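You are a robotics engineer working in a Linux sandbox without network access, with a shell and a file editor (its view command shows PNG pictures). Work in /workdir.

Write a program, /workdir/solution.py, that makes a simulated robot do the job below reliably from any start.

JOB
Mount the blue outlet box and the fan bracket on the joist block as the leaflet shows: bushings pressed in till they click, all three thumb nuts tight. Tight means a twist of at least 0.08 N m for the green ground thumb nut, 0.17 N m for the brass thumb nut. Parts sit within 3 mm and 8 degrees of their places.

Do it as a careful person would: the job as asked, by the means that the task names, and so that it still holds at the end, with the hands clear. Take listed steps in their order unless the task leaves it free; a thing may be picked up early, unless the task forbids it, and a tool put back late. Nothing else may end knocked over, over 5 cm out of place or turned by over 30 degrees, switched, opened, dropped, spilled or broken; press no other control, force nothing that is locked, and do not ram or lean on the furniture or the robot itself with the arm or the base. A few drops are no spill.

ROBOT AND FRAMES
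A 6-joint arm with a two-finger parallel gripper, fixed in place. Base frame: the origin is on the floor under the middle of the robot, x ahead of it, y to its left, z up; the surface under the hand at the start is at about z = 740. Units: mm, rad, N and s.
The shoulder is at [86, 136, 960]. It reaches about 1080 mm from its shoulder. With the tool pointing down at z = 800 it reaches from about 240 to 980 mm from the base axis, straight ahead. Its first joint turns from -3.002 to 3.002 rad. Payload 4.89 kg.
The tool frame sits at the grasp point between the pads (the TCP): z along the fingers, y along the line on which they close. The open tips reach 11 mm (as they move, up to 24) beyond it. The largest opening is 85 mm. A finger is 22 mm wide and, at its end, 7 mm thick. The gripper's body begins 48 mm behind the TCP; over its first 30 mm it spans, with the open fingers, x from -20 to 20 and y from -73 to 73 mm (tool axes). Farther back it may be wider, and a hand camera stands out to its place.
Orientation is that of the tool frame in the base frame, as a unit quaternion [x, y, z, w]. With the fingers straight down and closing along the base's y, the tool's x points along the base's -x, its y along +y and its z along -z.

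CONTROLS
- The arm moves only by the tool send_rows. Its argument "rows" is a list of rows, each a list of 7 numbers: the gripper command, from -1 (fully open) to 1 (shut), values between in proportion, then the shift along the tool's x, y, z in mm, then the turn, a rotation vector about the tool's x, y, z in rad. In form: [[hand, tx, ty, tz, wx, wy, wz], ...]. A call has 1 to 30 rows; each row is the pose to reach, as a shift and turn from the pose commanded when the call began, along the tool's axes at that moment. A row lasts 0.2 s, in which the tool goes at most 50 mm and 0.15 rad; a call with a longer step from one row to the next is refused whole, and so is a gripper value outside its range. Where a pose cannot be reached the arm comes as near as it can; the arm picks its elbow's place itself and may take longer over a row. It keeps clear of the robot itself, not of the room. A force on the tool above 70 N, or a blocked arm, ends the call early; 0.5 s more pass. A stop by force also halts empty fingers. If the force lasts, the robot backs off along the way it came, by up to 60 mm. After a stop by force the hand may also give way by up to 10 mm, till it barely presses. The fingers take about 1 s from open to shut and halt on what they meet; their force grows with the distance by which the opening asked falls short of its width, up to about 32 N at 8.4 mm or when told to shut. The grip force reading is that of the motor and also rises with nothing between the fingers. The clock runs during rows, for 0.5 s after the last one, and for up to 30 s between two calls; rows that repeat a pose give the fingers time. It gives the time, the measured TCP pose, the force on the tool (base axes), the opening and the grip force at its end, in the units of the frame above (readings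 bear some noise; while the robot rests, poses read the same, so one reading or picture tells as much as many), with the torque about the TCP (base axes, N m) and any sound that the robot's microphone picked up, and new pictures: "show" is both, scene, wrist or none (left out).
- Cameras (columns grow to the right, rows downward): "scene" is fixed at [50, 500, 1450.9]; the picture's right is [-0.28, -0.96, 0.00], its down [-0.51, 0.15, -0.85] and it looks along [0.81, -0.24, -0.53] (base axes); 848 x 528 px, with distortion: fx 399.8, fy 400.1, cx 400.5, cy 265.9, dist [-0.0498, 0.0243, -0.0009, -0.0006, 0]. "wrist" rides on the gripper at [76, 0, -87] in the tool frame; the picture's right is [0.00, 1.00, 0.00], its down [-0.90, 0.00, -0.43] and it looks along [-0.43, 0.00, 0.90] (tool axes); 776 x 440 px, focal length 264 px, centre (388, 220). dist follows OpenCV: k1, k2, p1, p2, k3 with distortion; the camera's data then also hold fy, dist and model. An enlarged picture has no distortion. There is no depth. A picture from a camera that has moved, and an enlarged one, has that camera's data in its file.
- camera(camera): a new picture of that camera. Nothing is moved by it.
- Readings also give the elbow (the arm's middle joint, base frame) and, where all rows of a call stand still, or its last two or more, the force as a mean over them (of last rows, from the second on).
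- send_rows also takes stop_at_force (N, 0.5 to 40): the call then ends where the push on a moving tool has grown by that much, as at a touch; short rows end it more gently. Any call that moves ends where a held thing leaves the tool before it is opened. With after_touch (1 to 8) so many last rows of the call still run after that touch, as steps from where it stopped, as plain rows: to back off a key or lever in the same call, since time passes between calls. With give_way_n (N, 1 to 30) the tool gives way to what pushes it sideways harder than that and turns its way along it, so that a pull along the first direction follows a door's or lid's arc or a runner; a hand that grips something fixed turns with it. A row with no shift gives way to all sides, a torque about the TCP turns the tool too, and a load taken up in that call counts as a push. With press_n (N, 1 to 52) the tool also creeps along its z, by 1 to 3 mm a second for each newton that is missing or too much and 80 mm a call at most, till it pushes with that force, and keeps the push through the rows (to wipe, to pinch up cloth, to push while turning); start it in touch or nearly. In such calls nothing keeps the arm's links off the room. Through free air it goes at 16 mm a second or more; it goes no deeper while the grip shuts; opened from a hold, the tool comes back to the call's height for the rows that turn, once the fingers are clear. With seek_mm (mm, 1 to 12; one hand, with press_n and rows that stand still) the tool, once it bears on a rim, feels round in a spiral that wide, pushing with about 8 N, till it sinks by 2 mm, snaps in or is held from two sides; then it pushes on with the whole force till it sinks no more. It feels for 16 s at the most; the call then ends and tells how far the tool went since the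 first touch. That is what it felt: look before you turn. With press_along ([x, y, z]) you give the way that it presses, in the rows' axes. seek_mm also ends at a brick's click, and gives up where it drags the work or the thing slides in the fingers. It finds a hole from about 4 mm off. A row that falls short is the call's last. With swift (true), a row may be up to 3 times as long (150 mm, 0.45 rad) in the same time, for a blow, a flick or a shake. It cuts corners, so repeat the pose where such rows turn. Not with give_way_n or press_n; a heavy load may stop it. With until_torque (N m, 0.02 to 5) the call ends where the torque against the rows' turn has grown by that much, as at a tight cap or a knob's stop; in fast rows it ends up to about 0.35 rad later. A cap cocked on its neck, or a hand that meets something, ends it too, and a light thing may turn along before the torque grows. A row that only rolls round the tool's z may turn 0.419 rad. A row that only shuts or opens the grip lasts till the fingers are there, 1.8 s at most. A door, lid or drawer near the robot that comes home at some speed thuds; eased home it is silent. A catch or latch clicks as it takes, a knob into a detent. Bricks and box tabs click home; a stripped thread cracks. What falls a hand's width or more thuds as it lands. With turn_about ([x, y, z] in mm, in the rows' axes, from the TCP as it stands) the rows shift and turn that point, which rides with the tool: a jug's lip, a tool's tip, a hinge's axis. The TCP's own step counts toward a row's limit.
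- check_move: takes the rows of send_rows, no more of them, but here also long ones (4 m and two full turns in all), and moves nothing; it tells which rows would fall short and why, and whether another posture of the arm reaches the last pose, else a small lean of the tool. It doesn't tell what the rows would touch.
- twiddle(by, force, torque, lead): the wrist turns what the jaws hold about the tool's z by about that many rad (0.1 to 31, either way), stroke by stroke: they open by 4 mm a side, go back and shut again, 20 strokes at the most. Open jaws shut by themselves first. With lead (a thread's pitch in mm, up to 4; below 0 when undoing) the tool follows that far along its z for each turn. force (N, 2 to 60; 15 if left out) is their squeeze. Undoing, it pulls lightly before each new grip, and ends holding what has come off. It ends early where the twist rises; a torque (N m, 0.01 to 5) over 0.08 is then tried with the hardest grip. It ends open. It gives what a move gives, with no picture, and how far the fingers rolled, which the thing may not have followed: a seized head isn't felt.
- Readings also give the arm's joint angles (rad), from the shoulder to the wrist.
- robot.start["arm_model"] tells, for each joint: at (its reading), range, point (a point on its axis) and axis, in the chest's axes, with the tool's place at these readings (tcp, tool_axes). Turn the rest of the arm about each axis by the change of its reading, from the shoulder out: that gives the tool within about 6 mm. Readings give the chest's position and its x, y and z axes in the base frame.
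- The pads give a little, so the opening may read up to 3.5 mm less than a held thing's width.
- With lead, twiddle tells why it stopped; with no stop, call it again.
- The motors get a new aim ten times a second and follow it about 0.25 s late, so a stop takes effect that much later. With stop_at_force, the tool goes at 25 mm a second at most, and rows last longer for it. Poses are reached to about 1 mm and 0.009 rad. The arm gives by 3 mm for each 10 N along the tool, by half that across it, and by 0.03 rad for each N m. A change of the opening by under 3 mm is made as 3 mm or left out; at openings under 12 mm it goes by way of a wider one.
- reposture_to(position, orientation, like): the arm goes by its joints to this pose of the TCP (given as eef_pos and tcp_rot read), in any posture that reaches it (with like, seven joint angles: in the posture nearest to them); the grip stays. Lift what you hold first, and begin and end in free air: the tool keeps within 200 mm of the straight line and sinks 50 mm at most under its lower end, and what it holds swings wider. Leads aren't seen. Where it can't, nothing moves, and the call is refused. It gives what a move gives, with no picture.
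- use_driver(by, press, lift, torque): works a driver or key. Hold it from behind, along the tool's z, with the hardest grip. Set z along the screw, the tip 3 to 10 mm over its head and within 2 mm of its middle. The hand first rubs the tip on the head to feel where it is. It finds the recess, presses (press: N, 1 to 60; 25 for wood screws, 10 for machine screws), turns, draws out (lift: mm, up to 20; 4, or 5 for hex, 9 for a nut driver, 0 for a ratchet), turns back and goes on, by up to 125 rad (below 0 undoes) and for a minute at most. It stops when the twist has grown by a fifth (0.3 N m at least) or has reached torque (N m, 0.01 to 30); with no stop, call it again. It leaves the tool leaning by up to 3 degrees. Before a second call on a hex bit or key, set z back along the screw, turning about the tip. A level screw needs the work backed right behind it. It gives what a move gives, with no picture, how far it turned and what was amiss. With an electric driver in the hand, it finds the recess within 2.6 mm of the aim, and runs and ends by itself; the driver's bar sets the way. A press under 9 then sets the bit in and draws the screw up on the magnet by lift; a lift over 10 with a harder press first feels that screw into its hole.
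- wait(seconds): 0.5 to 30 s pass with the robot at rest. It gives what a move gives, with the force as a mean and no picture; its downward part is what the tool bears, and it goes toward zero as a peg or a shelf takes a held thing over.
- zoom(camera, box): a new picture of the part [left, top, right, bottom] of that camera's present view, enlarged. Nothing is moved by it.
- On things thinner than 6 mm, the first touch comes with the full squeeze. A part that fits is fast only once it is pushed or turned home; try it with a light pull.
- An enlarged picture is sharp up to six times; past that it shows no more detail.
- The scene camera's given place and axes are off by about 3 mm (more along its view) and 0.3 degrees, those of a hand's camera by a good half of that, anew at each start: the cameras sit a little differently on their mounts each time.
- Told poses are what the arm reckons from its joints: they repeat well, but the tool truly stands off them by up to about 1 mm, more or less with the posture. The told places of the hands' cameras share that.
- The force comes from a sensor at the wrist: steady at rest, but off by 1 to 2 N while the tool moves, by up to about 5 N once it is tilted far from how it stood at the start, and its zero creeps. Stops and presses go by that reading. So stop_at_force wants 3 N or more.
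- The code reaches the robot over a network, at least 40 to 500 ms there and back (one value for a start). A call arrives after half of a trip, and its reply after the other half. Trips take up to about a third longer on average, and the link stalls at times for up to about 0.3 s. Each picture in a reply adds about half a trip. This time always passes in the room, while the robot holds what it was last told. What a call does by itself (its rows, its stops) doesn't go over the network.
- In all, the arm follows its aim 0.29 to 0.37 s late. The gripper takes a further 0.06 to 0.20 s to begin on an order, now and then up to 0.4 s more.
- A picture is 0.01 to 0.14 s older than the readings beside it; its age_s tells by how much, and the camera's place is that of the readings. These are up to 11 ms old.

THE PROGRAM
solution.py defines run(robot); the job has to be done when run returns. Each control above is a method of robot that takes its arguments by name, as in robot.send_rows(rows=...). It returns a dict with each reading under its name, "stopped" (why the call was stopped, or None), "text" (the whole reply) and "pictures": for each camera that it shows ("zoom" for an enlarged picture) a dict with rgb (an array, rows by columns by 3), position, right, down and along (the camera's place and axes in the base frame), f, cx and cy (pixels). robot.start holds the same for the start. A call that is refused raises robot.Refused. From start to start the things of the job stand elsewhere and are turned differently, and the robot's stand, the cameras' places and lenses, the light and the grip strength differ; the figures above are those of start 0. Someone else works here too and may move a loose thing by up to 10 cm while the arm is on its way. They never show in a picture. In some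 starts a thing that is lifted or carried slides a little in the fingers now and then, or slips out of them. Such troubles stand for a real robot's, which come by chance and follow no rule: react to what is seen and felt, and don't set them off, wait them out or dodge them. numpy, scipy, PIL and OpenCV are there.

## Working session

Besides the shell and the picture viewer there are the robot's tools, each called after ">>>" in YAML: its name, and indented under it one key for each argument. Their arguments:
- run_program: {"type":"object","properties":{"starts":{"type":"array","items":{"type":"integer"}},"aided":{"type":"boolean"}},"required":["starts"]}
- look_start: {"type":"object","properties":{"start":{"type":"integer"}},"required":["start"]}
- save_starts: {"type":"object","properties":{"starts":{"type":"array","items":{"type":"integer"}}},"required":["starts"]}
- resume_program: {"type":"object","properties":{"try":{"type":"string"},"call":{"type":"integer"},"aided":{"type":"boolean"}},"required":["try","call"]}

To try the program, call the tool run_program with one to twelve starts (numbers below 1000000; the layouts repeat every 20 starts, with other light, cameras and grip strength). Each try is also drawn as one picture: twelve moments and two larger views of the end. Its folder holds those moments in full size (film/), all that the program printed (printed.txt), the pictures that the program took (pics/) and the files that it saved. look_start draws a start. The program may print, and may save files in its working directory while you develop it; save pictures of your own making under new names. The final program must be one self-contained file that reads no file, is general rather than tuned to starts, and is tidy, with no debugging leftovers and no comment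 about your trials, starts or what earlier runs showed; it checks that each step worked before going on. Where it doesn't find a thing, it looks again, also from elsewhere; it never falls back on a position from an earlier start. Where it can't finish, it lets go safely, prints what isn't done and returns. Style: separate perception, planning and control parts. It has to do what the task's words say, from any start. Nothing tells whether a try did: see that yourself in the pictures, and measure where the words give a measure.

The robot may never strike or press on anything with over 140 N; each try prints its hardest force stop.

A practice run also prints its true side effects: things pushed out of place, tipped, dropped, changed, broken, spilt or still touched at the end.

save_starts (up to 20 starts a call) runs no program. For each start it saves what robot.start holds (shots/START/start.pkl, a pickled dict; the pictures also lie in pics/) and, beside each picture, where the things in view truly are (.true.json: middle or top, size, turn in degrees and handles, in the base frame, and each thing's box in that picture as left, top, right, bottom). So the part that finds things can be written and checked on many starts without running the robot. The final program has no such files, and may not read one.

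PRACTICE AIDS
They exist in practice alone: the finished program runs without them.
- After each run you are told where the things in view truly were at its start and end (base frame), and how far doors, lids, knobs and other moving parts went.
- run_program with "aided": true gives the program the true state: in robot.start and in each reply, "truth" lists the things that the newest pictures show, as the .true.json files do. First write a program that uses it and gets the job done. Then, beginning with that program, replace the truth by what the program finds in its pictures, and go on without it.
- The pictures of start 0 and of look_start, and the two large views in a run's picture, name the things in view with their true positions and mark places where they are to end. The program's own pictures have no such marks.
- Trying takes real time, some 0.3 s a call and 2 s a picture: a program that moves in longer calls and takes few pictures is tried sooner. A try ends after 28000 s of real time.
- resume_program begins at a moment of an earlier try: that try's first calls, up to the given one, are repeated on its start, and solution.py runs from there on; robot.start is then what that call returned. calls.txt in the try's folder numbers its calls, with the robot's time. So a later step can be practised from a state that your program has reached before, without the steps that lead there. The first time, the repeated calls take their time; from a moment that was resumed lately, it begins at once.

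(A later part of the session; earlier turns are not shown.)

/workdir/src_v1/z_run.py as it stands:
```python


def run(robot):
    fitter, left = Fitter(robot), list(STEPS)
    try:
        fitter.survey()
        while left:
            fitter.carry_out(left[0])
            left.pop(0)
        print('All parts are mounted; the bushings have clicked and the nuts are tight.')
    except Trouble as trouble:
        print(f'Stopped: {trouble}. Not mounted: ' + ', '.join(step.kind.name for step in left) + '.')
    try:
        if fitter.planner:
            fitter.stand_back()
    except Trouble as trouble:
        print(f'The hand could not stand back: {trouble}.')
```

```bash
cd /workdir && for f in runs/*/printed.txt; do n=$(grep -c "probe 5.0" $f); if [ "$n" != 0 ]; then echo "== $f $n"; grep -A5 "probe 5.0" $f | grep -v "^  block\|^  inspect\|^--\|drift\|height" | cut -c1-210; fi; done | head -150
```

```text
== runs/035_start120/printed.txt 3
  grasp lean 20 tilt 20 facing -60 open 22.0+8 probe 5.0 at [ 586.85 -433.79  777.34]
   [599] send_rows {} 3 p [595.4, -435.1, 831.0] F [-0.6, -0.4, 1.3] T [0.03, -0.08, -0.01] o 29.6 0.1 mean force: [-0.59, -0.35, 1.38]
   [600] send_rows {} 14 p [593.9, -445.2, 814.8] F [0.2, 1.4, 1.4] T [-0.28, -0.05, -0.01] o 29.6 0.1 
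   [602] send_rows {'stop_at_force': 5} 20 p [587.4, -433.4, 777.3] F [-0.3, 1.4, 1.1] T [-0.26, -0.11, -0.01] o 29.6 0.1 
   [603] send_rows {'stop_at_force': 3} 10 p [587.8, -434.3, 774.7] F [0.1, 0.8, 2.4] T [-0.29, -0.08, 0.0] o 29.6 0.4 stopped in row 10: the force on the tool changed by as much as was asked; the commanded pos
   [604] send_rows {} 3 p [587.5, -433.1, 774.6] F [0.1, 1.2, 3.0] T [-0.26, -0.05, -0.02] o 29.6 0.1 mean force: [0.31, 1.2, 3.37]
  grasp lean 20 tilt 20 facing -90 open 22.0+8 probe 5.0 at [ 585.97 -433.6   777.67]
   [617] send_rows {} 3 p [594.4, -435.1, 831.2] F [-0.2, -0.3, 1.4] T [0.03, -0.01, -0.01] o 28.5 0.1 mean force: [-0.27, -0.14, 1.36]
   [618] send_rows {} 18 p [586.1, -447.3, 815.2] F [0.1, 1.0, 1.7] T [-0.25, -0.05, -0.04] o 28.5 0.0 
   [620] send_rows {'stop_at_force': 5} 21 p [586.4, -433.5, 777.7] F [-0.2, 1.2, 1.4] T [-0.25, -0.09, -0.05] o 28.5 0.1 
   [621] send_rows {'stop_at_force': 3} 10 p [586.6, -434.0, 774.8] F [0.2, 0.6, 2.1] T [-0.22, -0.08, -0.05] o 28.5 0.2 stopped in row 10: the force on the tool changed by as much as was asked; the commanded p
   [622] send_rows {} 3 p [586.2, -433.2, 774.7] F [-0.1, 0.8, 4.1] T [-0.23, -0.06, -0.04] o 28.5 0.6 mean force: [0.01, 0.79, 3.86]
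  grasp lean 20 tilt 20 facing 45 open 22.0+8 probe 5.0 at [ 585.94 -433.87  777.27]
   [636] send_rows {} 3 p [594.7, -434.9, 831.2] F [-0.7, -0.3, 1.1] T [0.02, -0.1, -0.02] o 30.7 0.1 mean force: [-0.79, -0.26, 1.1]
   [637] send_rows {} 14 p [596.0, -424.5, 814.5] F [-0.3, 0.4, 1.0] T [-0.03, -0.07, 0.0] o 30.7 0.0 
   [639] send_rows {} 2 p [596.0, -424.6, 814.6] F [-0.3, 0.5, 0.8] T [-0.05, -0.07, 0.01] o 30.7 0.1 
   [640] send_rows {} 2 p [595.0, -423.8, 814.8] F [-0.4, 0.6, 0.6] T [-0.07, -0.08, 0.0] o 30.7 0.0 
   [641] send_rows {} 2 p [595.8, -424.5, 815.0] F [-0.6, 0.5, 0.7] T [-0.06, -0.09, 0.0] o 30.7 0.0 
== runs/042_start154/printed.txt 1
  grasp lean 20 tilt 20 facing -30 open 22.0+8 probe 5.0 at [ 590.99 -405.79  778.39]
  held 252 [-9.76  0.02 24.25] was [-9.6   0.   24.08] rot [ 0.02  0.06 -0.  ] sup 0.74 free [-9.58  0.03 24.03] [ 0.37  0.85 -0.  ] open 20.8
  held 253 [-9.83  0.03 24.37] was [-9.76  0.02 24.25] rot [-0.03  0.05  0.  ] sup 0.71 free [-9.53  0.04 23.99] [-0.77  1.06 -0.01] open 20.8
== runs/042_start155/printed.txt 3
  grasp lean 20 tilt 20 facing -60 open 22.0+8 probe 5.0 at [ 524.18 -342.14  777.95]
   [747] send_rows {'stop_at_force': 3} 10 p [524.1, -342.8, 775.0] F [1.1, -0.1, 1.8] T [-0.03, 0.08, 0.02] o 30.7 0.7 stopped in row 10: the force on the tool changed by as much as was asked; the commanded po
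   [749] send_rows {} 3 p [524.0, -342.6, 777.8] F [1.1, -0.2, 2.7] T [-0.01, 0.12, 0.01] o 11.5 0.0 mean force: [1.27, -0.5, 6.5] | stopped in row 3: the held thing left the tool; the commanded pose is now the
  held 213 [-10.02  -0.02  26.88] was [-10.01  -0.    26.85] rot [ 0.  0. -0.] sup 0.10 free [-9.78 -0.17 26.53] [-0.69 -0.53 -0.  ] open 11.5
Trying again: the wide washer is not in the fingers.
  grasp lean 20 tilt 20 facing -90 open 22.0+8 probe 5.0 at [ 523.65 -341.89  778.49]
  held 218 [-8.54 -0.01 24.11] was [-8.42  0.   24.41] rot [-0.01  0.08 -0.  ] sup 0.75 free [-8.66 -0.02 24.26] [-0.1   0.08  0.  ] open 20.8
  held 219 [-8.7  -0.02 24.34] was [-8.54 -0.01 24.11] rot [-0.01  0.02 -0.  ] sup 0.79 free [-8.42 -0.02 23.97] [-0.11  0.85 -0.  ] open 20.8
Trying again: the place for the wide washer has moved.
  set_down 773
  grasp lean 20 tilt 20 facing -45 open 22.0+8 probe 5.0 at [ 397.47 -359.68  769.37]
   [791] send_rows {'stop_at_force': 3} 10 p [397.2, -359.7, 766.0] F [1.1, -0.2, 1.9] T [-0.02, 0.12, 0.01] o 30.4 0.1 stopped in row 10: the force on the tool changed by as much as was asked; the commanded po
  held 225 [-9.14 -0.11 24.32] was [-9.27  0.   24.44] rot [-0.   -0.03  0.  ] sup 0.78 free [-8.97 -0.14 24.11] [-0.28  0.34 -0.  ] open 20.8
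  held 226 [-9.06 -0.12 24.22] was [-9.14 -0.11 24.32] rot [ 0.01  0.05 -0.  ] sup 0.78 free [-8.76 -0.12 23.84] [-0.12  1.08  0.  ] open 20.8
== runs/042_start156/printed.txt 1
  grasp lean 20 tilt 20 facing -75 open 22.0+8 probe 5.0 at [ 526.41 -381.97  777.31]
   [784] send_rows {'stop_at_force': 3} 10 p [526.6, -382.6, 774.9] F [0.5, 0.1, -0.5] T [0.01, 0.05, 0.01] o 31.3 0.1 stopped in row 10: the force on the tool changed by as much as was asked; the commanded pos
   [786] send_rows {} 3 p [525.6, -382.7, 775.3] F [-0.2, 0.7, 0.2] T [0.01, 0.0, 0.0] o 20.7 42.5 mean force: [-0.59, -0.49, 6.71] | stops so far: 1, the hardest at 70 N | stopped in row 3: the force on the to
  held 216 [-8.65 -0.02 25.41] was [-8.97  0.   25.25] rot [-0.01 -0.07 -0.  ] sup 0.78 free [-8.23 -0.04 24.88] [-0.25  0.89 -0.  ] open 20.7
  held 217 [-8.51 -0.02 25.22] was [-8.65 -0.02 25.41] rot [-0.01  0.06 -0.  ] sup 0.77 free [-8.15 -0.03 24.75] [-0.16  1.28  0.  ] open 20.7
== runs/053_start225/printed.txt 7
  grasp lean 20 tilt 20 facing -0 open 22.0+8 probe 5.0 at [ 434.01 -311.7   769.51]
   [834] send_rows {'stop_at_force': 3} 10 p [434.3, -311.4, 765.7] F [-0.7, 1.1, -1.0] T [-0.12, -0.02, 0.08] o 30.4 0.1 stopped in row 10: the force on the tool changed by as much as was asked; the commanded 
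  held 227 [-9.7  -0.2  24.95] was [-9.61  0.   23.85] rot [-0.03 -0.14  0.  ] sup 0.67 free [-9.54 -0.32 24.77] [-0.13 -0.86 -0.  ] open 20.8
  held 228 [-9.4  -0.29 24.62] was [-9.7  -0.2  24.95] rot [ 0.   -0.05 -0.  ] sup 0.75 free [-9.22 -0.31 24.4 ] [-0.21  0.29 -0.  ] open 20.8
  grasp lean 20 tilt 20 facing -60 open 22.0+8 probe 5.0 at [ 515.49 -397.62  777.94]
   [896] send_rows {'stop_at_force': 3} 10 p [515.4, -397.9, 775.1] F [0.2, 1.3, 0.6] T [-0.1, 0.11, 0.07] o 30.4 0.0 stopped in row 10: the force on the tool changed by as much as was asked; the commanded pose
   [899] send_rows {} 6 p [515.7, -397.2, 793.6] F [0.3, 0.9, -1.9] T [-0.03, 0.11, 0.01] o 18.2 0.2 stopped in row 4: the held thing left the tool; the commanded pose is now the measured one
Trying again: the move was cut short: stopped in row 4: the held thing left the tool; the commanded pose is now the measured one.
  grasp lean 20 tilt 20 facing -90 open 22.0+8 probe 5.0 at [ 515.89 -396.08  777.78]
   [917] send_rows {} 6 p [515.8, -396.1, 794.0] F [0.7, 0.8, -1.5] T [-0.03, 0.13, 0.02] o 16.8 0.0 stopped in row 5: the held thing left the tool; the commanded pose is now the measured one
Trying again: the move was cut short: stopped in row 5: the held thing left the tool; the commanded pose is now the measured one.
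  grasp lean 20 tilt 20 facing -120 open 22.0+8 probe 5.0 at [ 515.76 -394.52  778.09]
   [932] send_rows {'stop_at_force': 3} 10 p [516.0, -394.9, 774.9] F [1.0, 0.9, -0.4] T [-0.05, 0.15, 0.05] o 30.7 0.2 stopped in row 10: the force on the tool changed by as much as was asked; the commanded po
   [935] send_rows {} 6 p [516.4, -393.8, 795.0] F [1.6, 0.5, -0.9] T [0.02, 0.19, 0.06] o 19.1 0.1 stopped in row 5: the held thing left the tool; the commanded pose is now the measured one
Trying again: the move was cut short: stopped in row 5: the held thing left the tool; the commanded pose is now the measured one.
  grasp lean 20 tilt 20 facing 90 open 22.0+8 probe 5.0 at [ 515.36 -394.24  778.41]
   [952] send_rows {'stop_at_force': 3} 10 p [515.5, -394.2, 775.3] F [0.7, -0.2, 0.2] T [0.05, 0.06, 0.0] o 31.4 0.0 stopped in row 10: the force on the tool changed by as much as was asked; the commanded pose
   [955] send_rows {} 6 p [514.9, -394.2, 793.9] F [0.7, 0.1, -0.4] T [-0.03, 0.09, -0.03] o 18.2 0.1 stopped in row 4: the held thing left the tool; the commanded pose is now the measured one
Trying again: the move was cut short: stopped in row 4: the held thing left the tool; the commanded pose is now the measured one.
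  grasp lean 20 tilt 20 facing -30 open 22.0+8 probe 5.0 at [ 514.95 -394.55  778.05]
   [974] send_rows {} 6 p [514.8, -394.6, 793.3] F [-0.2, 1.3, -2.3] T [-0.1, 0.1, 0.06] o 18.2 0.1 stopped in row 4: the held thing left the tool; the commanded pose is now the measured one
Trying again: the move was cut short: stopped in row 4: the held thing left the tool; the commanded pose is now the measured one.
  grasp lean 20 tilt 20 facing -150 open 22.0+5 probe 5.0 at [ 515.09 -393.92  778.42]
   [989] send_rows {'stop_at_force': 3} 10 p [514.6, -394.0, 775.2] F [1.4, 0.2, 0.2] T [0.04, 0.19, 0.04] o 28.1 0.0 stopped in row 10: the force on the tool changed by as much as was asked; the commanded pose
  held 265 [-9.29 -0.18 25.42] was [-9.11 -0.   24.23] rot [-0.02 -0.13  0.  ] sup 0.60 free [-9.57 -0.3  25.76] [ 0.35 -2.69  0.5 ] open 20.8
  held 266 [-8.77 -0.31 24.81] was [-9.29 -0.18 25.42] rot [ 0.01 -0.05 -0.  ] sup 0.75 free [-8.37 -0.34 24.31] [0.17 0.87 0.  ] open 20.8
== runs/053_start231/printed.txt 4
  grasp lean 20 tilt 20 facing 15 open 22.0+8 probe 5.0 at [550.19 355.68 776.83]
   [700] send_rows {'stop_at_force': 3} 10 p [550.5, 355.9, 774.5] F [0.6, 0.5, -0.4] T [-0.11, 0.08, -0.01] o 31.4 0.1 stopped in row 9: the force on the tool changed by as much as was asked; the commanded pos
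   [703] send_rows {} 6 p [550.0, 356.1, 792.0] F [-0.2, 0.1, -1.2] T [-0.09, -0.01, -0.02] o 17.6 0.1 stopped in row 4: the held thing left the tool; the commanded pose is now the measured one
Trying again: the move was cut short: stopped in row 4: the held thing left the tool; the commanded pose is now the measured one.
  grasp lean 20 tilt 20 facing -15 open 22.0+8 probe 5.0 at [549.16 355.25 776.83]
   [718] send_rows {'stop_at_force': 3} 10 p [549.2, 355.5, 774.7] F [0.1, -0.5, -0.3] T [0.05, 0.07, -0.03] o 30.7 0.0 stopped in row 10: the force on the tool changed by as much as was asked; the commanded po
   [721] send_rows {} 6 p [548.8, 355.6, 792.2] F [0.1, -0.1, -1.3] T [0.0, 0.07, -0.03] o 17.9 0.2 stopped in row 4: the held thing left the tool; the commanded pose is now the measured one
Trying again: the move was cut short: stopped in row 4: the held thing left the tool; the commanded pose is now the measured one.
  grasp lean 20 tilt 20 facing -45 open 22.0+8 probe 5.0 at [547.69 354.88 777.53]
   [737] send_rows {'stop_at_force': 3} 10 p [548.0, 354.7, 774.6] F [0.2, 0.1, -0.4] T [-0.01, 0.03, 0.02] o 30.7 0.1 stopped in row 10: the force on the tool changed by as much as was asked; the commanded pos
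   [739] send_rows {} 3 p [549.3, 355.6, 776.5] F [-1.0, -0.7, 3.1] T [0.01, 0.04, 0.01] o 18.2 0.0 mean force: [0.39, -0.58, 6.18] | stopped in row 3: the held thing left the tool; the commanded pose is now th
  held 199 [-10.12  -0.01  28.49] was [-9.27 -0.   26.16] rot [ 0. -0. -0.] sup 0.07 free [-9.92  0.29 28.02] [ 0.32  2.53 -0.  ] open 18.2
Trying again: the wide washer is not in the fingers.
  grasp lean 20 tilt 20 facing -75 open 22.0+8 probe 5.0 at [549.15 357.45 777.5 ]
   [758] send_rows {} 3 p [549.6, 355.8, 775.8] F [1.0, 1.0, -0.4] T [-0.1, 0.09, 0.07] o 20.8 17.1 mean force: [-0.84, -1.19, 8.87] | stops so far: 1, the hardest at 70 N | stopped in row 2: the force on the t
  held 204 [-8.15 -0.2  24.5 ] was [-7.97  0.   25.94] rot [ 0.02  0.22 -0.  ] sup 0.65 free [-8.92 -0.27 25.45] [-0.17 -0.71  0.12] open 20.8
  held 205 [-8.62 -0.22 25.08] was [-8.15 -0.2  24.5 ] rot [-0.03  0.05  0.  ] sup 0.76 free [-8.55 -0.23 24.98] [-0.58  0.42  0.  ] open 20.8
```

```bash
cd /workdir && cat src/f_plan.py | sed -n 150,341p; cat src/g_arm.py
```

```text
                    + sum(15 for old in thing.failed_grasps
                          if length((old - grasp.tool)[:3, :3]) < 0.6), grasp)
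                   for cost, grasp in options]

        def extra_cost(grasp):
            hold, opening = inverse(grasp.part) @ grasp.tool, grasp.width + grasp.spare
            way = [grasp.tool @ shift(0, 0, -back) for back in (0, STANDOFF / 2, STANDOFF)]
            if kind in LARGE:
                hand = np.vstack([carry(tool, hand_points(round(opening))[0]) for tool in way])
                if gaps([thing.body], hand, 5).min() < 1:
                    return np.inf
                if seats and tilt_of(-hold) < LARGE_PART_LEAN and not any(
                        self.turns_freely(seat @ hold) for seat in seats):
                    return np.inf
            closed = self.crowding([grasp.tool], grasp.width, thing, wanted=0)
            return closed if closed == np.inf else closed + self.crowding(way, opening, thing)

        grasp = cheapest(options, extra_cost)
        if grasp is None:
            raise OutOfReach(f'the hand cannot get at the {kind.name}')
        return grasp

    def set_down(self, load, near):
        """A hand pose that stands the held part on a free spot, as upright as the hand allows."""
        bench, kind = self.bench, load.thing.kind
        lean = np.arctan2(load.grip[0, 2], -load.grip[2, 2]) * (abs(load.grip[1, 2]) < 0.7)
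        pitch = np.clip(lean, -CAMERA_DOWN_LIMIT, CAMERA_UP_LIMIT)
        spots = carry(bench.frame, [(x, y, TABLE_TOP + 12) for x in range(-230, 130, 20)
                                    for y in range(-420, 460, 20)])
        local = carry(inverse(bench.frame), spots)
        astride = np.abs(board_rim(local)) < kind.shape.radius + (0 if kind in LARGE else 18)
        space = np.minimum(gaps(bench.standing(load.thing), spots, 130), bench.room_gaps(spots))
        reach = np.hypot(spots[:, 0], spots[:, 1])
        costs = (np.linalg.norm(spots - near, axis=1) / 60 + np.maximum(110 - space, 0) / 6
                 + np.maximum(np.abs(reach - 590) - 130, 0) / 8)
        costs[astride] += 8 if kind in LARGE else np.inf
        costs[space < kind.shape.radius + (5 if kind in LARGE else 25)] = np.inf
        options = []
        for index in np.argsort(costs)[:40]:
            for aside, less in product(range(-150, 181, 30), (0, 6, 15)):
                eased = pitch - np.sign(pitch) * min(abs(pitch), less * DEG)
                tool = hand_down(heading(spots[index]) + aside * DEG) @ turn(eased * Y)
                part = carry(tool @ load.grip, kind.shape.points)
                pads = carry(tool, fingers(round(load.width)).points)
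                tool[:2, 3] = spots[index, :2] - part.mean(0)[:2]
                tool[2, 3] = bench.ground(spots[index]) - np.vstack([part, pads])[:, 2].min() + 2
                options.append((costs[index] + abs(aside) / 45 + less, tool))
        tool = cheapest(options, lambda tool: self.crowding(
            [tool, shift(25 * Z) @ tool, tool @ shift(0, 0, -STANDOFF)], load.width + 10,
            load.thing, wanted=15))
        if tool is None:
            raise Trouble(f'no room to set the {kind.name} down')
        return tool

    def seat_turn(self, load, seats, opening, lift):
        """Of the like poses of a part on its seat, the one at which the hand has most room."""
        points, options = hand_points(round(opening))[0], []
        for seat in seats:
            tool = shift(lift * Z) @ seat @ inverse(load.grip)
            options.append((1 + tool[:3, 0] @ unit(seat[:3, 3] * (1, 1, 0)), (seat, tool)))

        def extra_cost(option):
            tool = option[1]
            if self.kinematics.solve(tool) is None:
                return np.inf
            tight = np.maximum(4 - gaps(self.bench.fixed(), carry(tool, points), 10), 0)
            return ((tight ** 2).sum() / 20
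                    + self.crowding([shift(70 * Z) @ tool], opening, load.thing, wanted=0))

        best = cheapest(options, extra_cost)
        if best is None:
            raise Trouble(f'the hand cannot bring the {load.thing.kind.name} to its place')
        return best[0]


def straight_grasp(kind, place):
    """The hand along the part's axis, closing along the part's y."""
    return place @ shift(0, 0, kind.tips + tip_reach(kind.width)) @ turn(np.pi * Y)


def large_grasps(thing):
    """(cost, grasp) pairs: the bracket by its ring, the box by one of its walls."""
    kind = thing.kind
    if kind is FAN_BRACKET and tilt_of(thing.pose) > 60 * DEG:
        return leg_grasps(thing)
    if kind is FAN_BRACKET:
        holds = [(turn((side + spin) * DEG * Z), 12, abs(spin) / 10)
                 for side in (0, 180) for spin in (0, -30, 30)]
    else:
        holds = [(turn(wall * np.pi / 2 * Z) @ shift(0, 58, 0) @ turn(side * np.pi * Z), 18, 0)
                 for wall in range(4) for side in (0, 1)]
    return [(cost + abs(lean) / 2 + 5 * bool(lean),
             Grasp(thing.pose @ hold @ shift(0, 0, kind.tips + 5) @ turn(lean * DEG * Y)
                   @ straight_grasp(kind, shift(0, 0, -kind.tips - 5 + abs(lean) / 8)),
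                   kind.width, spare, thing.pose))
            for hold, spare, cost in holds for lean in (0, -12, 12, -24, 24)]


def points_down(hand):
    """Whether the hand is steep enough for its body and its camera to stay off the table."""
    return hand[2, 2] < -np.cos(CAMERA_UP_LIMIT) and hand[2, 0] > -np.sin(CAMERA_DOWN_LIMIT)


def tilt_left(lean):
    """How far from upright a part stays that is gripped at a lean (in degrees) and set down."""
    return max(0, lean * DEG - CAMERA_UP_LIMIT, -lean * DEG - CAMERA_DOWN_LIMIT)


def leg_grasps(thing):
    """(cost, grasp) pairs for a bracket that lies on its side: by the edges of its upper leg."""
    leg, options = thing.pose @ shift(0, np.sign(thing.pose[2, 1]) * 27.7, 21.5), []
    for spin, lean in product((-90, 90), range(-114, 115, 6)):
        hand = leg @ turn(spin * DEG * Z) @ turn((np.pi + lean * DEG) * Y)
        if abs(lean) > 40 and points_down(hand):
            tool = hand @ shift(0, 0, 7 - tip_reach(LEG_WIDTH))
            options.append((25 * tilt_left(lean), Grasp(tool, LEG_WIDTH, 14, thing.pose)))
    return options


def round_grasps(thing):
    """(cost, grasp) pairs for a turned part, however it lies."""
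    kind, options = thing.kind, []
    middle = kind.shape.middle
    flipped = thing.pose @ shift(middle) @ turn(np.pi * X) @ shift(-middle)
    floor = carry(thing.pose, kind.shape.points)[:, 2].min()
    for place in (thing.pose, flipped)[:1 + kind.flips]:
        tilt = tilt_of(place)
        level = heading(place[2, :2])
        if np.sin(tilt) < 0.2:
            spins = np.arange(0, 360, 15)
        else:
            spins = np.add.outer((0, 180), (0, -12, 12, -25, 25) if tilt < 1 else (0,)).ravel()
        for spin, lean in product(spins, np.arange(-180, 181, 6)):
            part = place @ turn((level + spin * DEG) * Z)
            turned = part @ turn((np.pi + lean * DEG) * Y)
            if not points_down(turned):
                continue
            hold = leaning_grasp(kind, part, lean, floor) if lean else straight_grasp(kind, part)
            if hold is None:
                continue
            cost = (12 + abs(lean) / 30 + 25 * tilt_left(lean)) * bool(lean) + 6 * abs(turned[2, 1])
            options += [(cost + tight, Grasp(hold, kind.width, spare, part))
                        for spare, tight in ((12, 0), (6, 3))]
    return options


def scoops(thing):
    """(cost, grasp) pairs for a washer that lies flat: the pads' corners slide over the ground."""
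    kind, options = thing.kind, []
    for spin, spare in product(range(0, 360, 15), (8, 5)):
        part = thing.pose @ turn(spin * DEG * Z)
        tool = (part @ shift(1.5, 0, 2) @ turn((np.pi + SCOOP_LEAN) * Y)
                @ shift(PAD_HALF_WIDTH, 0, -tip_reach(kind.width)))
        options.append((16 - spare / 2, Grasp(tool, kind.width, spare, part, 5.0)))
    return options


def plucks(thing):
    """(cost, grasp) pairs from straight above, off centre or by the ends, for a cramped part."""
    kind, axis, options = thing.kind, thing.pose[:3, 2], []
    waist = carry(thing.pose, np.mean(kind.band) * Z)
    points = carry(thing.pose, kind.shape.points) - waist
    for angle in range(0, 360, 15):
        askew = 12 * (abs(axis[2]) < 0.9 and angle % 90 > 0)
        hand = hand_down(heading(axis) + angle * DEG)
        along, across, depth = (points @ hand[:3, :3]).T
        width, reach = np.ptp(across), max(7, np.ptp(along) / 2 - 3)
        for share, spare in product(np.linspace(-1, 1, 11), (10, 5)):
            tool = shift(waist) @ hand @ shift(share * reach, across.min() + width / 2,
                                               min(4, depth.max() - 1.5) - tip_reach(width))
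            options.append((90 + askew + 6 * abs(share) - spare / 2,
                            Grasp(tool, width, spare, thing.pose)))
    return options


def leaning_grasp(kind, part, lean, floor):
    """The hand at an angle to the part's axis, with as much of the part as can be on the pads."""
    tool = part @ turn((np.pi + lean * DEG) * Y)
    tip = tip_reach(kind.width)
    spots = np.array([(x, 0, tip - depth) for x in np.arange(-8, 9, 1.0)
                      for depth in np.arange(0, 16, 1.0)])
    positions = carry(part, np.mean(kind.band) * Z) - spots @ tool[:3, :3].T
    corners = positions[:, None] + np.array([(x, 0, tip) for x in (-11, 11)]) @ tool[:3, :3].T
    underside = ((corners - part[:3, 3]) @ part[:3, 2]).min(1)
    along = np.linspace(-0.5, 0.5, 15)[:, None] * np.ptp(kind.band) * (part[:3, 2] @ tool[:3, :3])
    line = spots[:, None] + along
    inset = np.minimum(PAD_HALF_WIDTH - np.abs(line[..., 0]), tip - line[..., 2])
    bearing = np.clip(inset, 0, 2.5).mean(1) / 2.5 * np.ptp(kind.band)
    merit = np.minimum(bearing, 12) + np.minimum(underside - 1, 0) * (abs(lean) <= 66)
    merit[(corners[..., 2].min(1) < floor + 1.5) | (bearing < min(3, np.ptp(kind.band) / 2))] = -99
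    best = np.argmax(merit - 0.02 * np.abs(spots[:, 0]))
    return pose(tool[:3, :3], positions[best]) if merit[best] > -99 else None


# ======================================================================================
# Control
# ======================================================================================

class Arm:
    """Moves the arm to poses of the base frame and takes pictures with its camera."""

    def __init__(self, robot):
        self.robot, self.reply = robot, robot.start
        self.aim = self.pose
        self.asked = min(self.opening, FULL_OPENING)
        self.mount = CAMERA_MOUNT
        self.lens = robot.start['pictures']['wrist']
        self.sounds = ''

    @property
    def pose(self):
        return pose(Rotation.from_quat(self.reply['tcp_rot']).as_matrix(), self.reply['eef_pos'])

    @property
    def opening(self):
        return self.reply['opening']

    @property
    def force(self):
        return np.array(self.reply['force'])

    def call(self, control, **arguments):
        try:
            self.reply = getattr(self.robot, control)(**arguments)
        except self.robot.Refused as refusal:
            raise Trouble(f'the robot refused a move: {refusal}') from None
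        self.sounds += self.reply['text'].partition('heard:')[2]

    def follow(self, poses, **options):
        """Runs through poses, a row each; False if a force or an obstacle ended that early."""
        grip = float(np.clip(1 - 2 * self.asked / FULL_OPENING, -1, 1))
        for first in range(0, len(poses), 30):
            part, start = poses[first:first + 30], self.aim
            rows = [[grip, *untwist(inverse(start) @ place).tolist()] for place in part]
            self.call('send_rows', rows=rows, **options)
            self.aim = part[-1]
            if self.reply['stopped']:
                self.aim = self.stopping_place([start] + part)
                return False
        return True

    def stopping_place(self, poses):
        """The pose that stays commanded after a stop: on the way, as far as the tool got."""
        here = self.pose
        way = [blend(a, b, share) for a, b in zip(poses, poses[1:])
               for share in np.linspace(0, 1, 2 + int(5 * length(b[:3, 3] - a[:3, 3])))]
        nearest = min(way, key=lambda place: length(place[:3, 3] - here[:3, 3])
                      + 100 * length(place[:3, :3] - here[:3, :3]))
        return nearest if length(nearest[:3, 3] - here[:3, 3]) < 3 else here

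    def run_along(self, way, pace=40):
        """Follows a dense list of poses, starting and ending gently."""
        way = [self.aim] + list(way)
        steps = [untwist(inverse(a) @ b) for a, b in zip(way, way[1:])]
        marks = np.cumsum([0] + [max(length(s[:3]) / pace, length(s[3:]) / 0.13, 1e-6)
                                 for s in steps])
        count = int(np.ceil(marks[-1])) + 2
        paces = np.minimum(np.minimum(np.arange(count), np.arange(count)[::-1]) + 1, 3) / 3
        places = np.interp(np.cumsum(paces) / paces.sum() * marks[-1], marks, range(len(way)))
        index = np.minimum(places.astype(int), len(way) - 2)
        rows = [blend(way[i], way[i + 1], place - i) for i, place in zip(index, places)]
        if not self.follow(rows + rows[-1:]):
            raise Trouble('the move was cut short: ' + str(self.reply['stopped']))
        miss = untwist(inverse(self.aim) @ self.pose)
        if length(miss[:3]) > 2 or length(miss[3:]) > 0.012:
            goal, self.aim = self.aim, self.pose
            if length(miss[:3]) > 12 or length(miss[3:]) > 0.1 or not self.follow([goal] * 2):
                raise OutOfReach('the arm did not get where it was sent')

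    def move(self, goal, pace=30):
        self.run_along([goal], pace)

    def feel(self, offset, force=4.0, pace=2.0):
        """Shifts slowly in a straight line; False if it met something on the way."""
        count = max(1, int(np.ceil(length(offset) / pace)))
        return self.follow([shift(offset * (i + 1) / count) @ self.aim for i in range(count)],
                           stop_at_force=force)

    def settle(self, position, tolerance=0.35):
        """Corrects the aim until the TCP reads as near to a position as the arm can get it."""
        idle = self.force
        for tries in range(6):
            miss = position - self.pose[:3, 3]
            touching = length(self.force - idle) > 6
            if touching or length(miss * (1, 1, 0.6)) < tolerance + 0.08 * tries:
                break
            self.follow([shift(0.7 * miss) @ self.aim] * 2)

    def grip(self, opening):
        self.asked = float(np.clip(opening, 0, FULL_OPENING))
        self.follow([self.aim] * 3)

    def twiddle(self, **how):
        self.call('twiddle', **how)
        roll = untwist(inverse(self.aim) @ self.pose)[5]
        self.aim = pose((self.aim @ turn(roll * Z))[:3, :3], self.pose[:3, 3])
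        self.asked = self.opening

    def view(self, picture):
        return View(picture, self.reply['eef_pos'], self.mount, self.opening)

    def wide_view(self):
        return self.view(self.robot.camera(camera='wrist')['pictures']['wrist'])

    def close_view(self, points, margin):
        """An enlarged picture that holds the points and so many mm around them."""
        local = carry(inverse(self.pose @ self.mount), np.atleast_2d(points))
        local[:, 2] = np.maximum(local[:, 2], 20)
        size = np.array(self.lens['rgb'].shape[1::-1])
        pixels = (self.lens['cx'], self.lens['cy']) + self.lens['f'] * local[:, :2] / local[:, 2:]
        around = self.lens['f'] * margin / local[:, 2:] * (1 + (local[:, :2] / local[:, 2:]) ** 2)
        low, high = (np.clip(edge, 0, size) for edge in ((pixels - around).min(0),
                                                         (pixels + around).max(0)))
        half = size / 2 * np.clip(((high - low) / size).max(), 1 / 6, 1)
        middle = np.clip((low + high) / 2, half, size - half)
        box = np.r_[middle - half, middle + half].round().astype(int).tolist()
        return self.view(self.robot.zoom(camera='wrist', box=box)['pictures']['zoom'])
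```

```bash
cd /workdir && sed -n 1,150p src/f_plan.py; grep -h -B0 "held thing left" runs/*/printed.txt | grep "send_rows" | cut -c1-90 | head -60
```

```text
# tool: the hand's pose; width: the part's between the pads; spare: by how much the jaws are wider
# on the way there; part: of the part's like poses, the one that suits the hand;
# probe: how much farther the fingertips go to feel for the ground beside a flat part.
Grasp = namedtuple('Grasp', 'tool width spare part probe', defaults=[0.0])
# grip: the part's pose in the tool frame.
Load = namedtuple('Load', 'thing grip width')

CAMERA_UP_LIMIT, CAMERA_DOWN_LIMIT = 60 * DEG, 36 * DEG
STANDOFF, TALLEST_PART = 40.0, 60.0
LARGE_PART_LEAN, SCOOP_LEAN = 30 * DEG, 20 * DEG


def hand_down(facing):
    """The hand pointing down, its camera looking towards a heading."""
    return turn(facing * Z) @ turn(np.pi * Y)


def cheapest(options, extra_cost):
    """The option of least cost, from (cost, option) pairs and a dear function that adds to it."""
    best, least = None, np.inf
    for cost, option in sorted(options, key=lambda pair: pair[0]):
        if cost >= least:
            break
        cost += extra_cost(option)
        if cost < least:
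            best, least = option, cost
    return best


class Planner:
    """Chooses ways, viewpoints, grasps and places that keep the arm clear of everything."""

    def __init__(self, kinematics, bench):
        self.kinematics, self.bench = kinematics, bench

    def arm_gap(self, joints):
        spine = self.kinematics.spine(joints)
        return min(self.bench.gaps(spine, limit=90).min(), self.bench.room_gaps(spine).min()) - 52

    def crowding(self, tools, opening, but=None, wanted=8.0):
        """The cost of coming nearer to things than wanted; infinite for a touch or out of reach."""
        points, margins = hand_points(round(opening))
        nearest = wanted
        for tool in tools:
            world = carry(tool, points)
            if (self.bench.ground_gaps(world) - margins).min() < 0:
                return np.inf
            kit = (gaps(self.bench.standing(but), world, 30) - margins).min()
            joints = self.kinematics.solve(tool) if kit >= 0 else None
            if joints is None or self.kinematics.spine(joints)[:, 2].min() < self.bench.table + 70:
                return np.inf
            room = (self.bench.room_gaps(world) - margins).min()
            nearest = min(nearest, kit, room, self.arm_gap(joints))
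        return wanted - nearest + 3 * max(0, -nearest)

    def turns_freely(self, tool):
        """Whether the hand reaches a pose and can turn a little either way there."""
        joints = self.kinematics.solve(tool)
        return joints is not None and abs(joints[5]) < self.kinematics.range[5, 1] - 0.25

    def way_gap(self, way, opening, load, floor=0.0):
        """The least gap along a way, given as joint angles; floor is a height to keep over."""
        points, least = hand_points(round(opening))[0][::3], np.inf
        if load:
            points = np.vstack([points, carry(load.grip, load.thing.kind.shape.points[::2])])
        for joints in way:
            world = carry(self.kinematics.forward(joints), points)
            least = min(least, self.bench.gaps(world, load and load.thing).min(),
                        self.bench.room_gaps(world).min(), self.arm_gap(joints) + 10,
                        world[:, 2].min() - floor)
        return least

    def rise(self, start, height):
        """Joint angles from a pose up to a height, drawing in where the arm is stretched."""
        way, place = [self.kinematics.solve(start, leeway=-np.inf)], start
        while way[0] is not None and place[2, 3] < height - 0.1:
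            up = min(20, height - place[2, 3]) * Z
            inward = unit(place[:3, 3] * (-1, -1, 0))
            steps = (shift(up + pull * inward) @ place for pull in (0, 8, 20, -15))
            leeway = min(0.06, self.kinematics.leeway(way[-1]) - 0.005)
            solved = ((step, self.kinematics.solve(step, way[-1], leeway)) for step in steps)
            place, joints = next(((p, j) for p, j in solved if j is not None), (None, None))
            if joints is None:
                break
            way.append(joints)
        return way

    def way(self, start, goal, opening, load=None):
        """Poses from start to goal: up, across as low as is safe, and down."""
        best, widest = None, -np.inf
        for height in max(start[2, 3], goal[2, 3]) + np.array([0, 35, 70, 110, 160, 220, 280]):
            up, down = self.rise(start, height), self.rise(goal, height)[::-1]
            if up[0] is None or down[-1] is None:
                break
            turning = np.abs(down[0] - up[-1]) * (50, 50, 40, 20, 20, 7)
            across = np.linspace(up[-1], down[0], 3 + int(turning.max()))
            ends = min(self.way_gap([end], opening, load) for end in (up[0], down[-1]))
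            gap = self.way_gap(across, opening, load, self.bench.table + TALLEST_PART)
            gap += min(0, self.way_gap(up + down, opening, load) - min(ends, 15) + 2)
            if length(start[:3, 3] - goal[:3, 3]) < 25 and gap > ends - 3:
                gap = np.inf
            if gap > widest + 3:
                best, widest = up + list(across[1:-1]) + down, gap
            if gap > 20:
                break
        if best is None:
            raise Trouble('no way leads there')
        return [self.kinematics.forward(joints) for joints in best[1:-1]] + [goal]

    def viewpoint(self, point, distance, opening, facing, slant, pitch, but=None, unlike=()):
        """A hand pose from which the camera sees a point, as nearly as possible as asked.

        slant is the angle of the line of sight from the plumb line, pitch that of the fingers;
        unlike are views that this one should differ from.
        """
        options = []
        for aside, steeper, lean, farther in product(range(-150, 181, 30), (0, -15, 12, 25),
                                                     (0, 15, -15, 30), (1, 1.25, 1.55, 2)):
            sight, fingers_out = slant + steeper * DEG, pitch + lean * DEG
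            if -8 * DEG < sight - fingers_out < 39 * DEG:
                hand = hand_down(facing + aside * DEG)
                eye = point - distance * farther * (hand @ turn(-sight * Y))[:3, 2]
                tool = hand @ turn(-fingers_out * Y)
                tool[:3, 3] = eye - tool[:3, :3] @ CAMERA_MOUNT[:3, 3]
                cost = abs(aside) / 15 + abs(steeper) / 5 + abs(lean) / 5 + 12 * (farther - 1)
                cost += sum(max(0, 22 - angle_between(eye - point, view.eye - point) / DEG)
                            for view in unlike)
                options.append((cost, tool))

        def extra_cost(tool):
            hidden = not self.bench.open_sight(carry(tool, CAMERA_MOUNT[:3, 3]), point, but)
            return self.crowding([tool], opening, wanted=22) + 25 * hidden

        tool = cheapest(options, extra_cost)
        if tool is None:
            raise OutOfReach('no viewpoint is within reach')
        return tool

    def grasp(self, thing, seats):
        """The best grasp of a part that is to go to one of the seats, unlike those that failed."""
        kind = thing.kind
        if kind in LARGE:
            options = large_grasps(thing)
        else:
            options = round_grasps(thing) + (scoops if kind is WIDE_WASHER else plucks)(thing)
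        outward = unit(thing.middle * (1, 1, 0))
        options = [(cost + 2 * (1 + grasp.tool[:3, 0] @ outward) + 2 * tilt_of(-grasp.tool)
                    + sum(15 for old in thing.failed_grasps
   [147] send_rows {} 23 p [832.7, -184.1, 864.9] F [1.8, -0.1, 0.4] T [0.0, 0.26, -0.02] 
   [535] send_rows {} 6 p [454.7, -503.8, 804.9] F [0.0, 0.7, -0.3] T [-0.12, 0.03, -0.01]
   [250] send_rows {} 9 p [518.7, -219.5, 848.8] F [-0.5, -0.1, -0.2] T [0.02, -0.07, 0.01
   [497] send_rows {} 21 p [749.6, -506.4, 946.0] F [-0.6, 0.7, 0.7] T [-0.1, -0.12, -0.07
   [526] send_rows {} 6 p [793.0, -603.1, 807.2] F [-0.6, -0.4, 0.5] T [0.05, -0.1, -0.02]
   [543] send_rows {} 6 p [799.3, -613.5, 805.6] F [-1.4, -0.2, 0.4] T [0.03, -0.18, 0.02]
   [559] send_rows {} 6 p [800.9, -620.8, 804.9] F [-0.5, -0.5, 0.0] T [0.03, -0.04, 0.01]
   [645] send_rows {} 6 p [588.5, -435.2, 793.4] F [-0.5, -0.2, 0.8] T [0.0, -0.1, -0.08] 
   [606] send_rows {} 6 p [587.3, -433.2, 796.0] F [-0.2, 1.6, 0.8] T [-0.27, -0.1, -0.03]
   [477] send_rows {} 18 p [586.4, -554.0, 917.3] F [-1.4, 1.1, -0.6] T [-0.14, -0.25, 0.0
   [598] send_rows {} 6 p [375.3, -474.7, 792.8] F [-0.8, 1.0, -1.8] T [-0.17, -0.09, 0.07
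   [256] send_rows {} 22 p [739.2, -125.6, 935.7] F [0.0, 0.4, 0.2] T [-0.01, -0.01, 0.0] 
   [172] send_rows {} 22 p [582.8, -43.7, 902.9] F [0.4, -0.1, 0.4] T [0.03, 0.06, 0.03] o
   [734] send_rows {} 6 p [470.8, -67.9, 822.2] F [-0.1, 0.6, -0.2] T [-0.08, 0.04, 0.02] 
   [512] send_rows {} 19 p [349.4, -344.2, 935.0] F [-0.6, -0.3, 1.6] T [0.0, -0.14, 0.03]
   [749] send_rows {} 3 p [524.0, -342.6, 777.8] F [1.1, -0.2, 2.7] T [-0.01, 0.12, 0.01] 
   [289] send_rows {} 9 p [570.7, -318.5, 847.1] F [-0.2, 0.0, -0.9] T [0.0, -0.06, -0.02]
   [147] send_rows {} 6 p [359.5, 9.2, 794.0] F [0.0, 0.2, -1.3] T [-0.02, 0.04, -0.01] o 
   [264] send_rows {} 10 p [532.5, -0.3, 898.4] F [-0.4, 0.1, -0.5] T [-0.05, -0.04, 0.0] 
   [782] send_rows {} 4 p [589.7, -232.3, 911.1] F [0.5, 0.7, -0.8] T [-0.12, 0.09, 0.02] 
   [899] send_rows {} 6 p [515.7, -397.2, 793.6] F [0.3, 0.9, -1.9] T [-0.03, 0.11, 0.01] 
   [917] send_rows {} 6 p [515.8, -396.1, 794.0] F [0.7, 0.8, -1.5] T [-0.03, 0.13, 0.02] 
   [935] send_rows {} 6 p [516.4, -393.8, 795.0] F [1.6, 0.5, -0.9] T [0.02, 0.19, 0.06] o
   [955] send_rows {} 6 p [514.9, -394.2, 793.9] F [0.7, 0.1, -0.4] T [-0.03, 0.09, -0.03]
   [974] send_rows {} 6 p [514.8, -394.6, 793.3] F [-0.2, 1.3, -2.3] T [-0.1, 0.1, 0.06] o
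   [1125] send_rows {} 25 p [537.0, -380.8, 959.5] F [0.2, 0.6, -0.3] T [-0.03, 0.05, -0.0
   [141] send_rows {} 23 p [793.6, -92.6, 867.4] F [-0.8, -0.2, -0.6] T [0.06, -0.12, 0.04
   [703] send_rows {} 6 p [550.0, 356.1, 792.0] F [-0.2, 0.1, -1.2] T [-0.09, -0.01, -0.02
   [721] send_rows {} 6 p [548.8, 355.6, 792.2] F [0.1, -0.1, -1.3] T [0.0, 0.07, -0.03] o
   [739] send_rows {} 3 p [549.3, 355.6, 776.5] F [-1.0, -0.7, 3.1] T [0.01, 0.04, 0.01] o
```

```bash
cd /workdir && sed -n 1,60p solution.py; cat src/z_run.py; python3 -m pyflakes solution.py 2>&1 | head; awk 'length>100' solution.py | wc -l; grep -n -i "open(\|pickle\|start [0-9]\|trial\|debug\|truth" solution.py
```

```text
"""Mounts the outlet box and the fan bracket on the joist block, in the leaflet's order.

Parts of this file: geometry and part models, perception, planning, control, the job.
Lengths are in mm and angles in rad; a pose is a 4 x 4 matrix.
"""
from collections import namedtuple
from contextlib import suppress
from functools import lru_cache
from itertools import product

import cv2
import numpy as np
from scipy import ndimage
from scipy.spatial.transform import Rotation

# ======================================================================================
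# Geometry
# ======================================================================================

X, Y, Z = np.eye(3)
DEG = np.pi / 180


def unit(v):
    v = np.asarray(v, float)
    return v / np.maximum(np.linalg.norm(v, axis=-1, keepdims=True), 1e-12)


def length(v):
    return float(np.linalg.norm(v))


def angle_between(a, b):
    return float(np.arccos(np.clip(unit(a) @ unit(b), -1, 1)))


def wrap(angle):
    return (angle + np.pi) % (2 * np.pi) - np.pi


def pose(rotation=np.eye(3), position=(0, 0, 0)):
    matrix = np.eye(4)
    matrix[:3, :3], matrix[:3, 3] = rotation, position
    return matrix


def shift(*offset):
    return pose(position=np.ravel(offset))


def turn(vector):
    return pose(cv2.Rodrigues(np.asarray(vector, float))[0])


def twist(vector):
    """The pose for a shift followed by a rotation vector."""
    return shift(vector[:3]) @ turn(vector[3:])


def untwist(matrix):


def run(robot):
    fitter, left = Fitter(robot), list(STEPS)
    try:
        fitter.get_ready()
        while left:
            fitter.carry_out(left[0])
            left.pop(0)
        print('All parts are mounted; the bushings have clicked and the nuts are tight.')
    except MISHAPS as trouble:
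        missing = ', '.join(step.kind.name for step in left)
        print(f'Stopped: {trouble}. Not mounted: {missing}.')
    try:
        if fitter.planner:
            fitter.stand_back()
    except MISHAPS as trouble:
        print(f'The hand could not stand back: {trouble}.')
python3.13: No module named pyflakes
0
```

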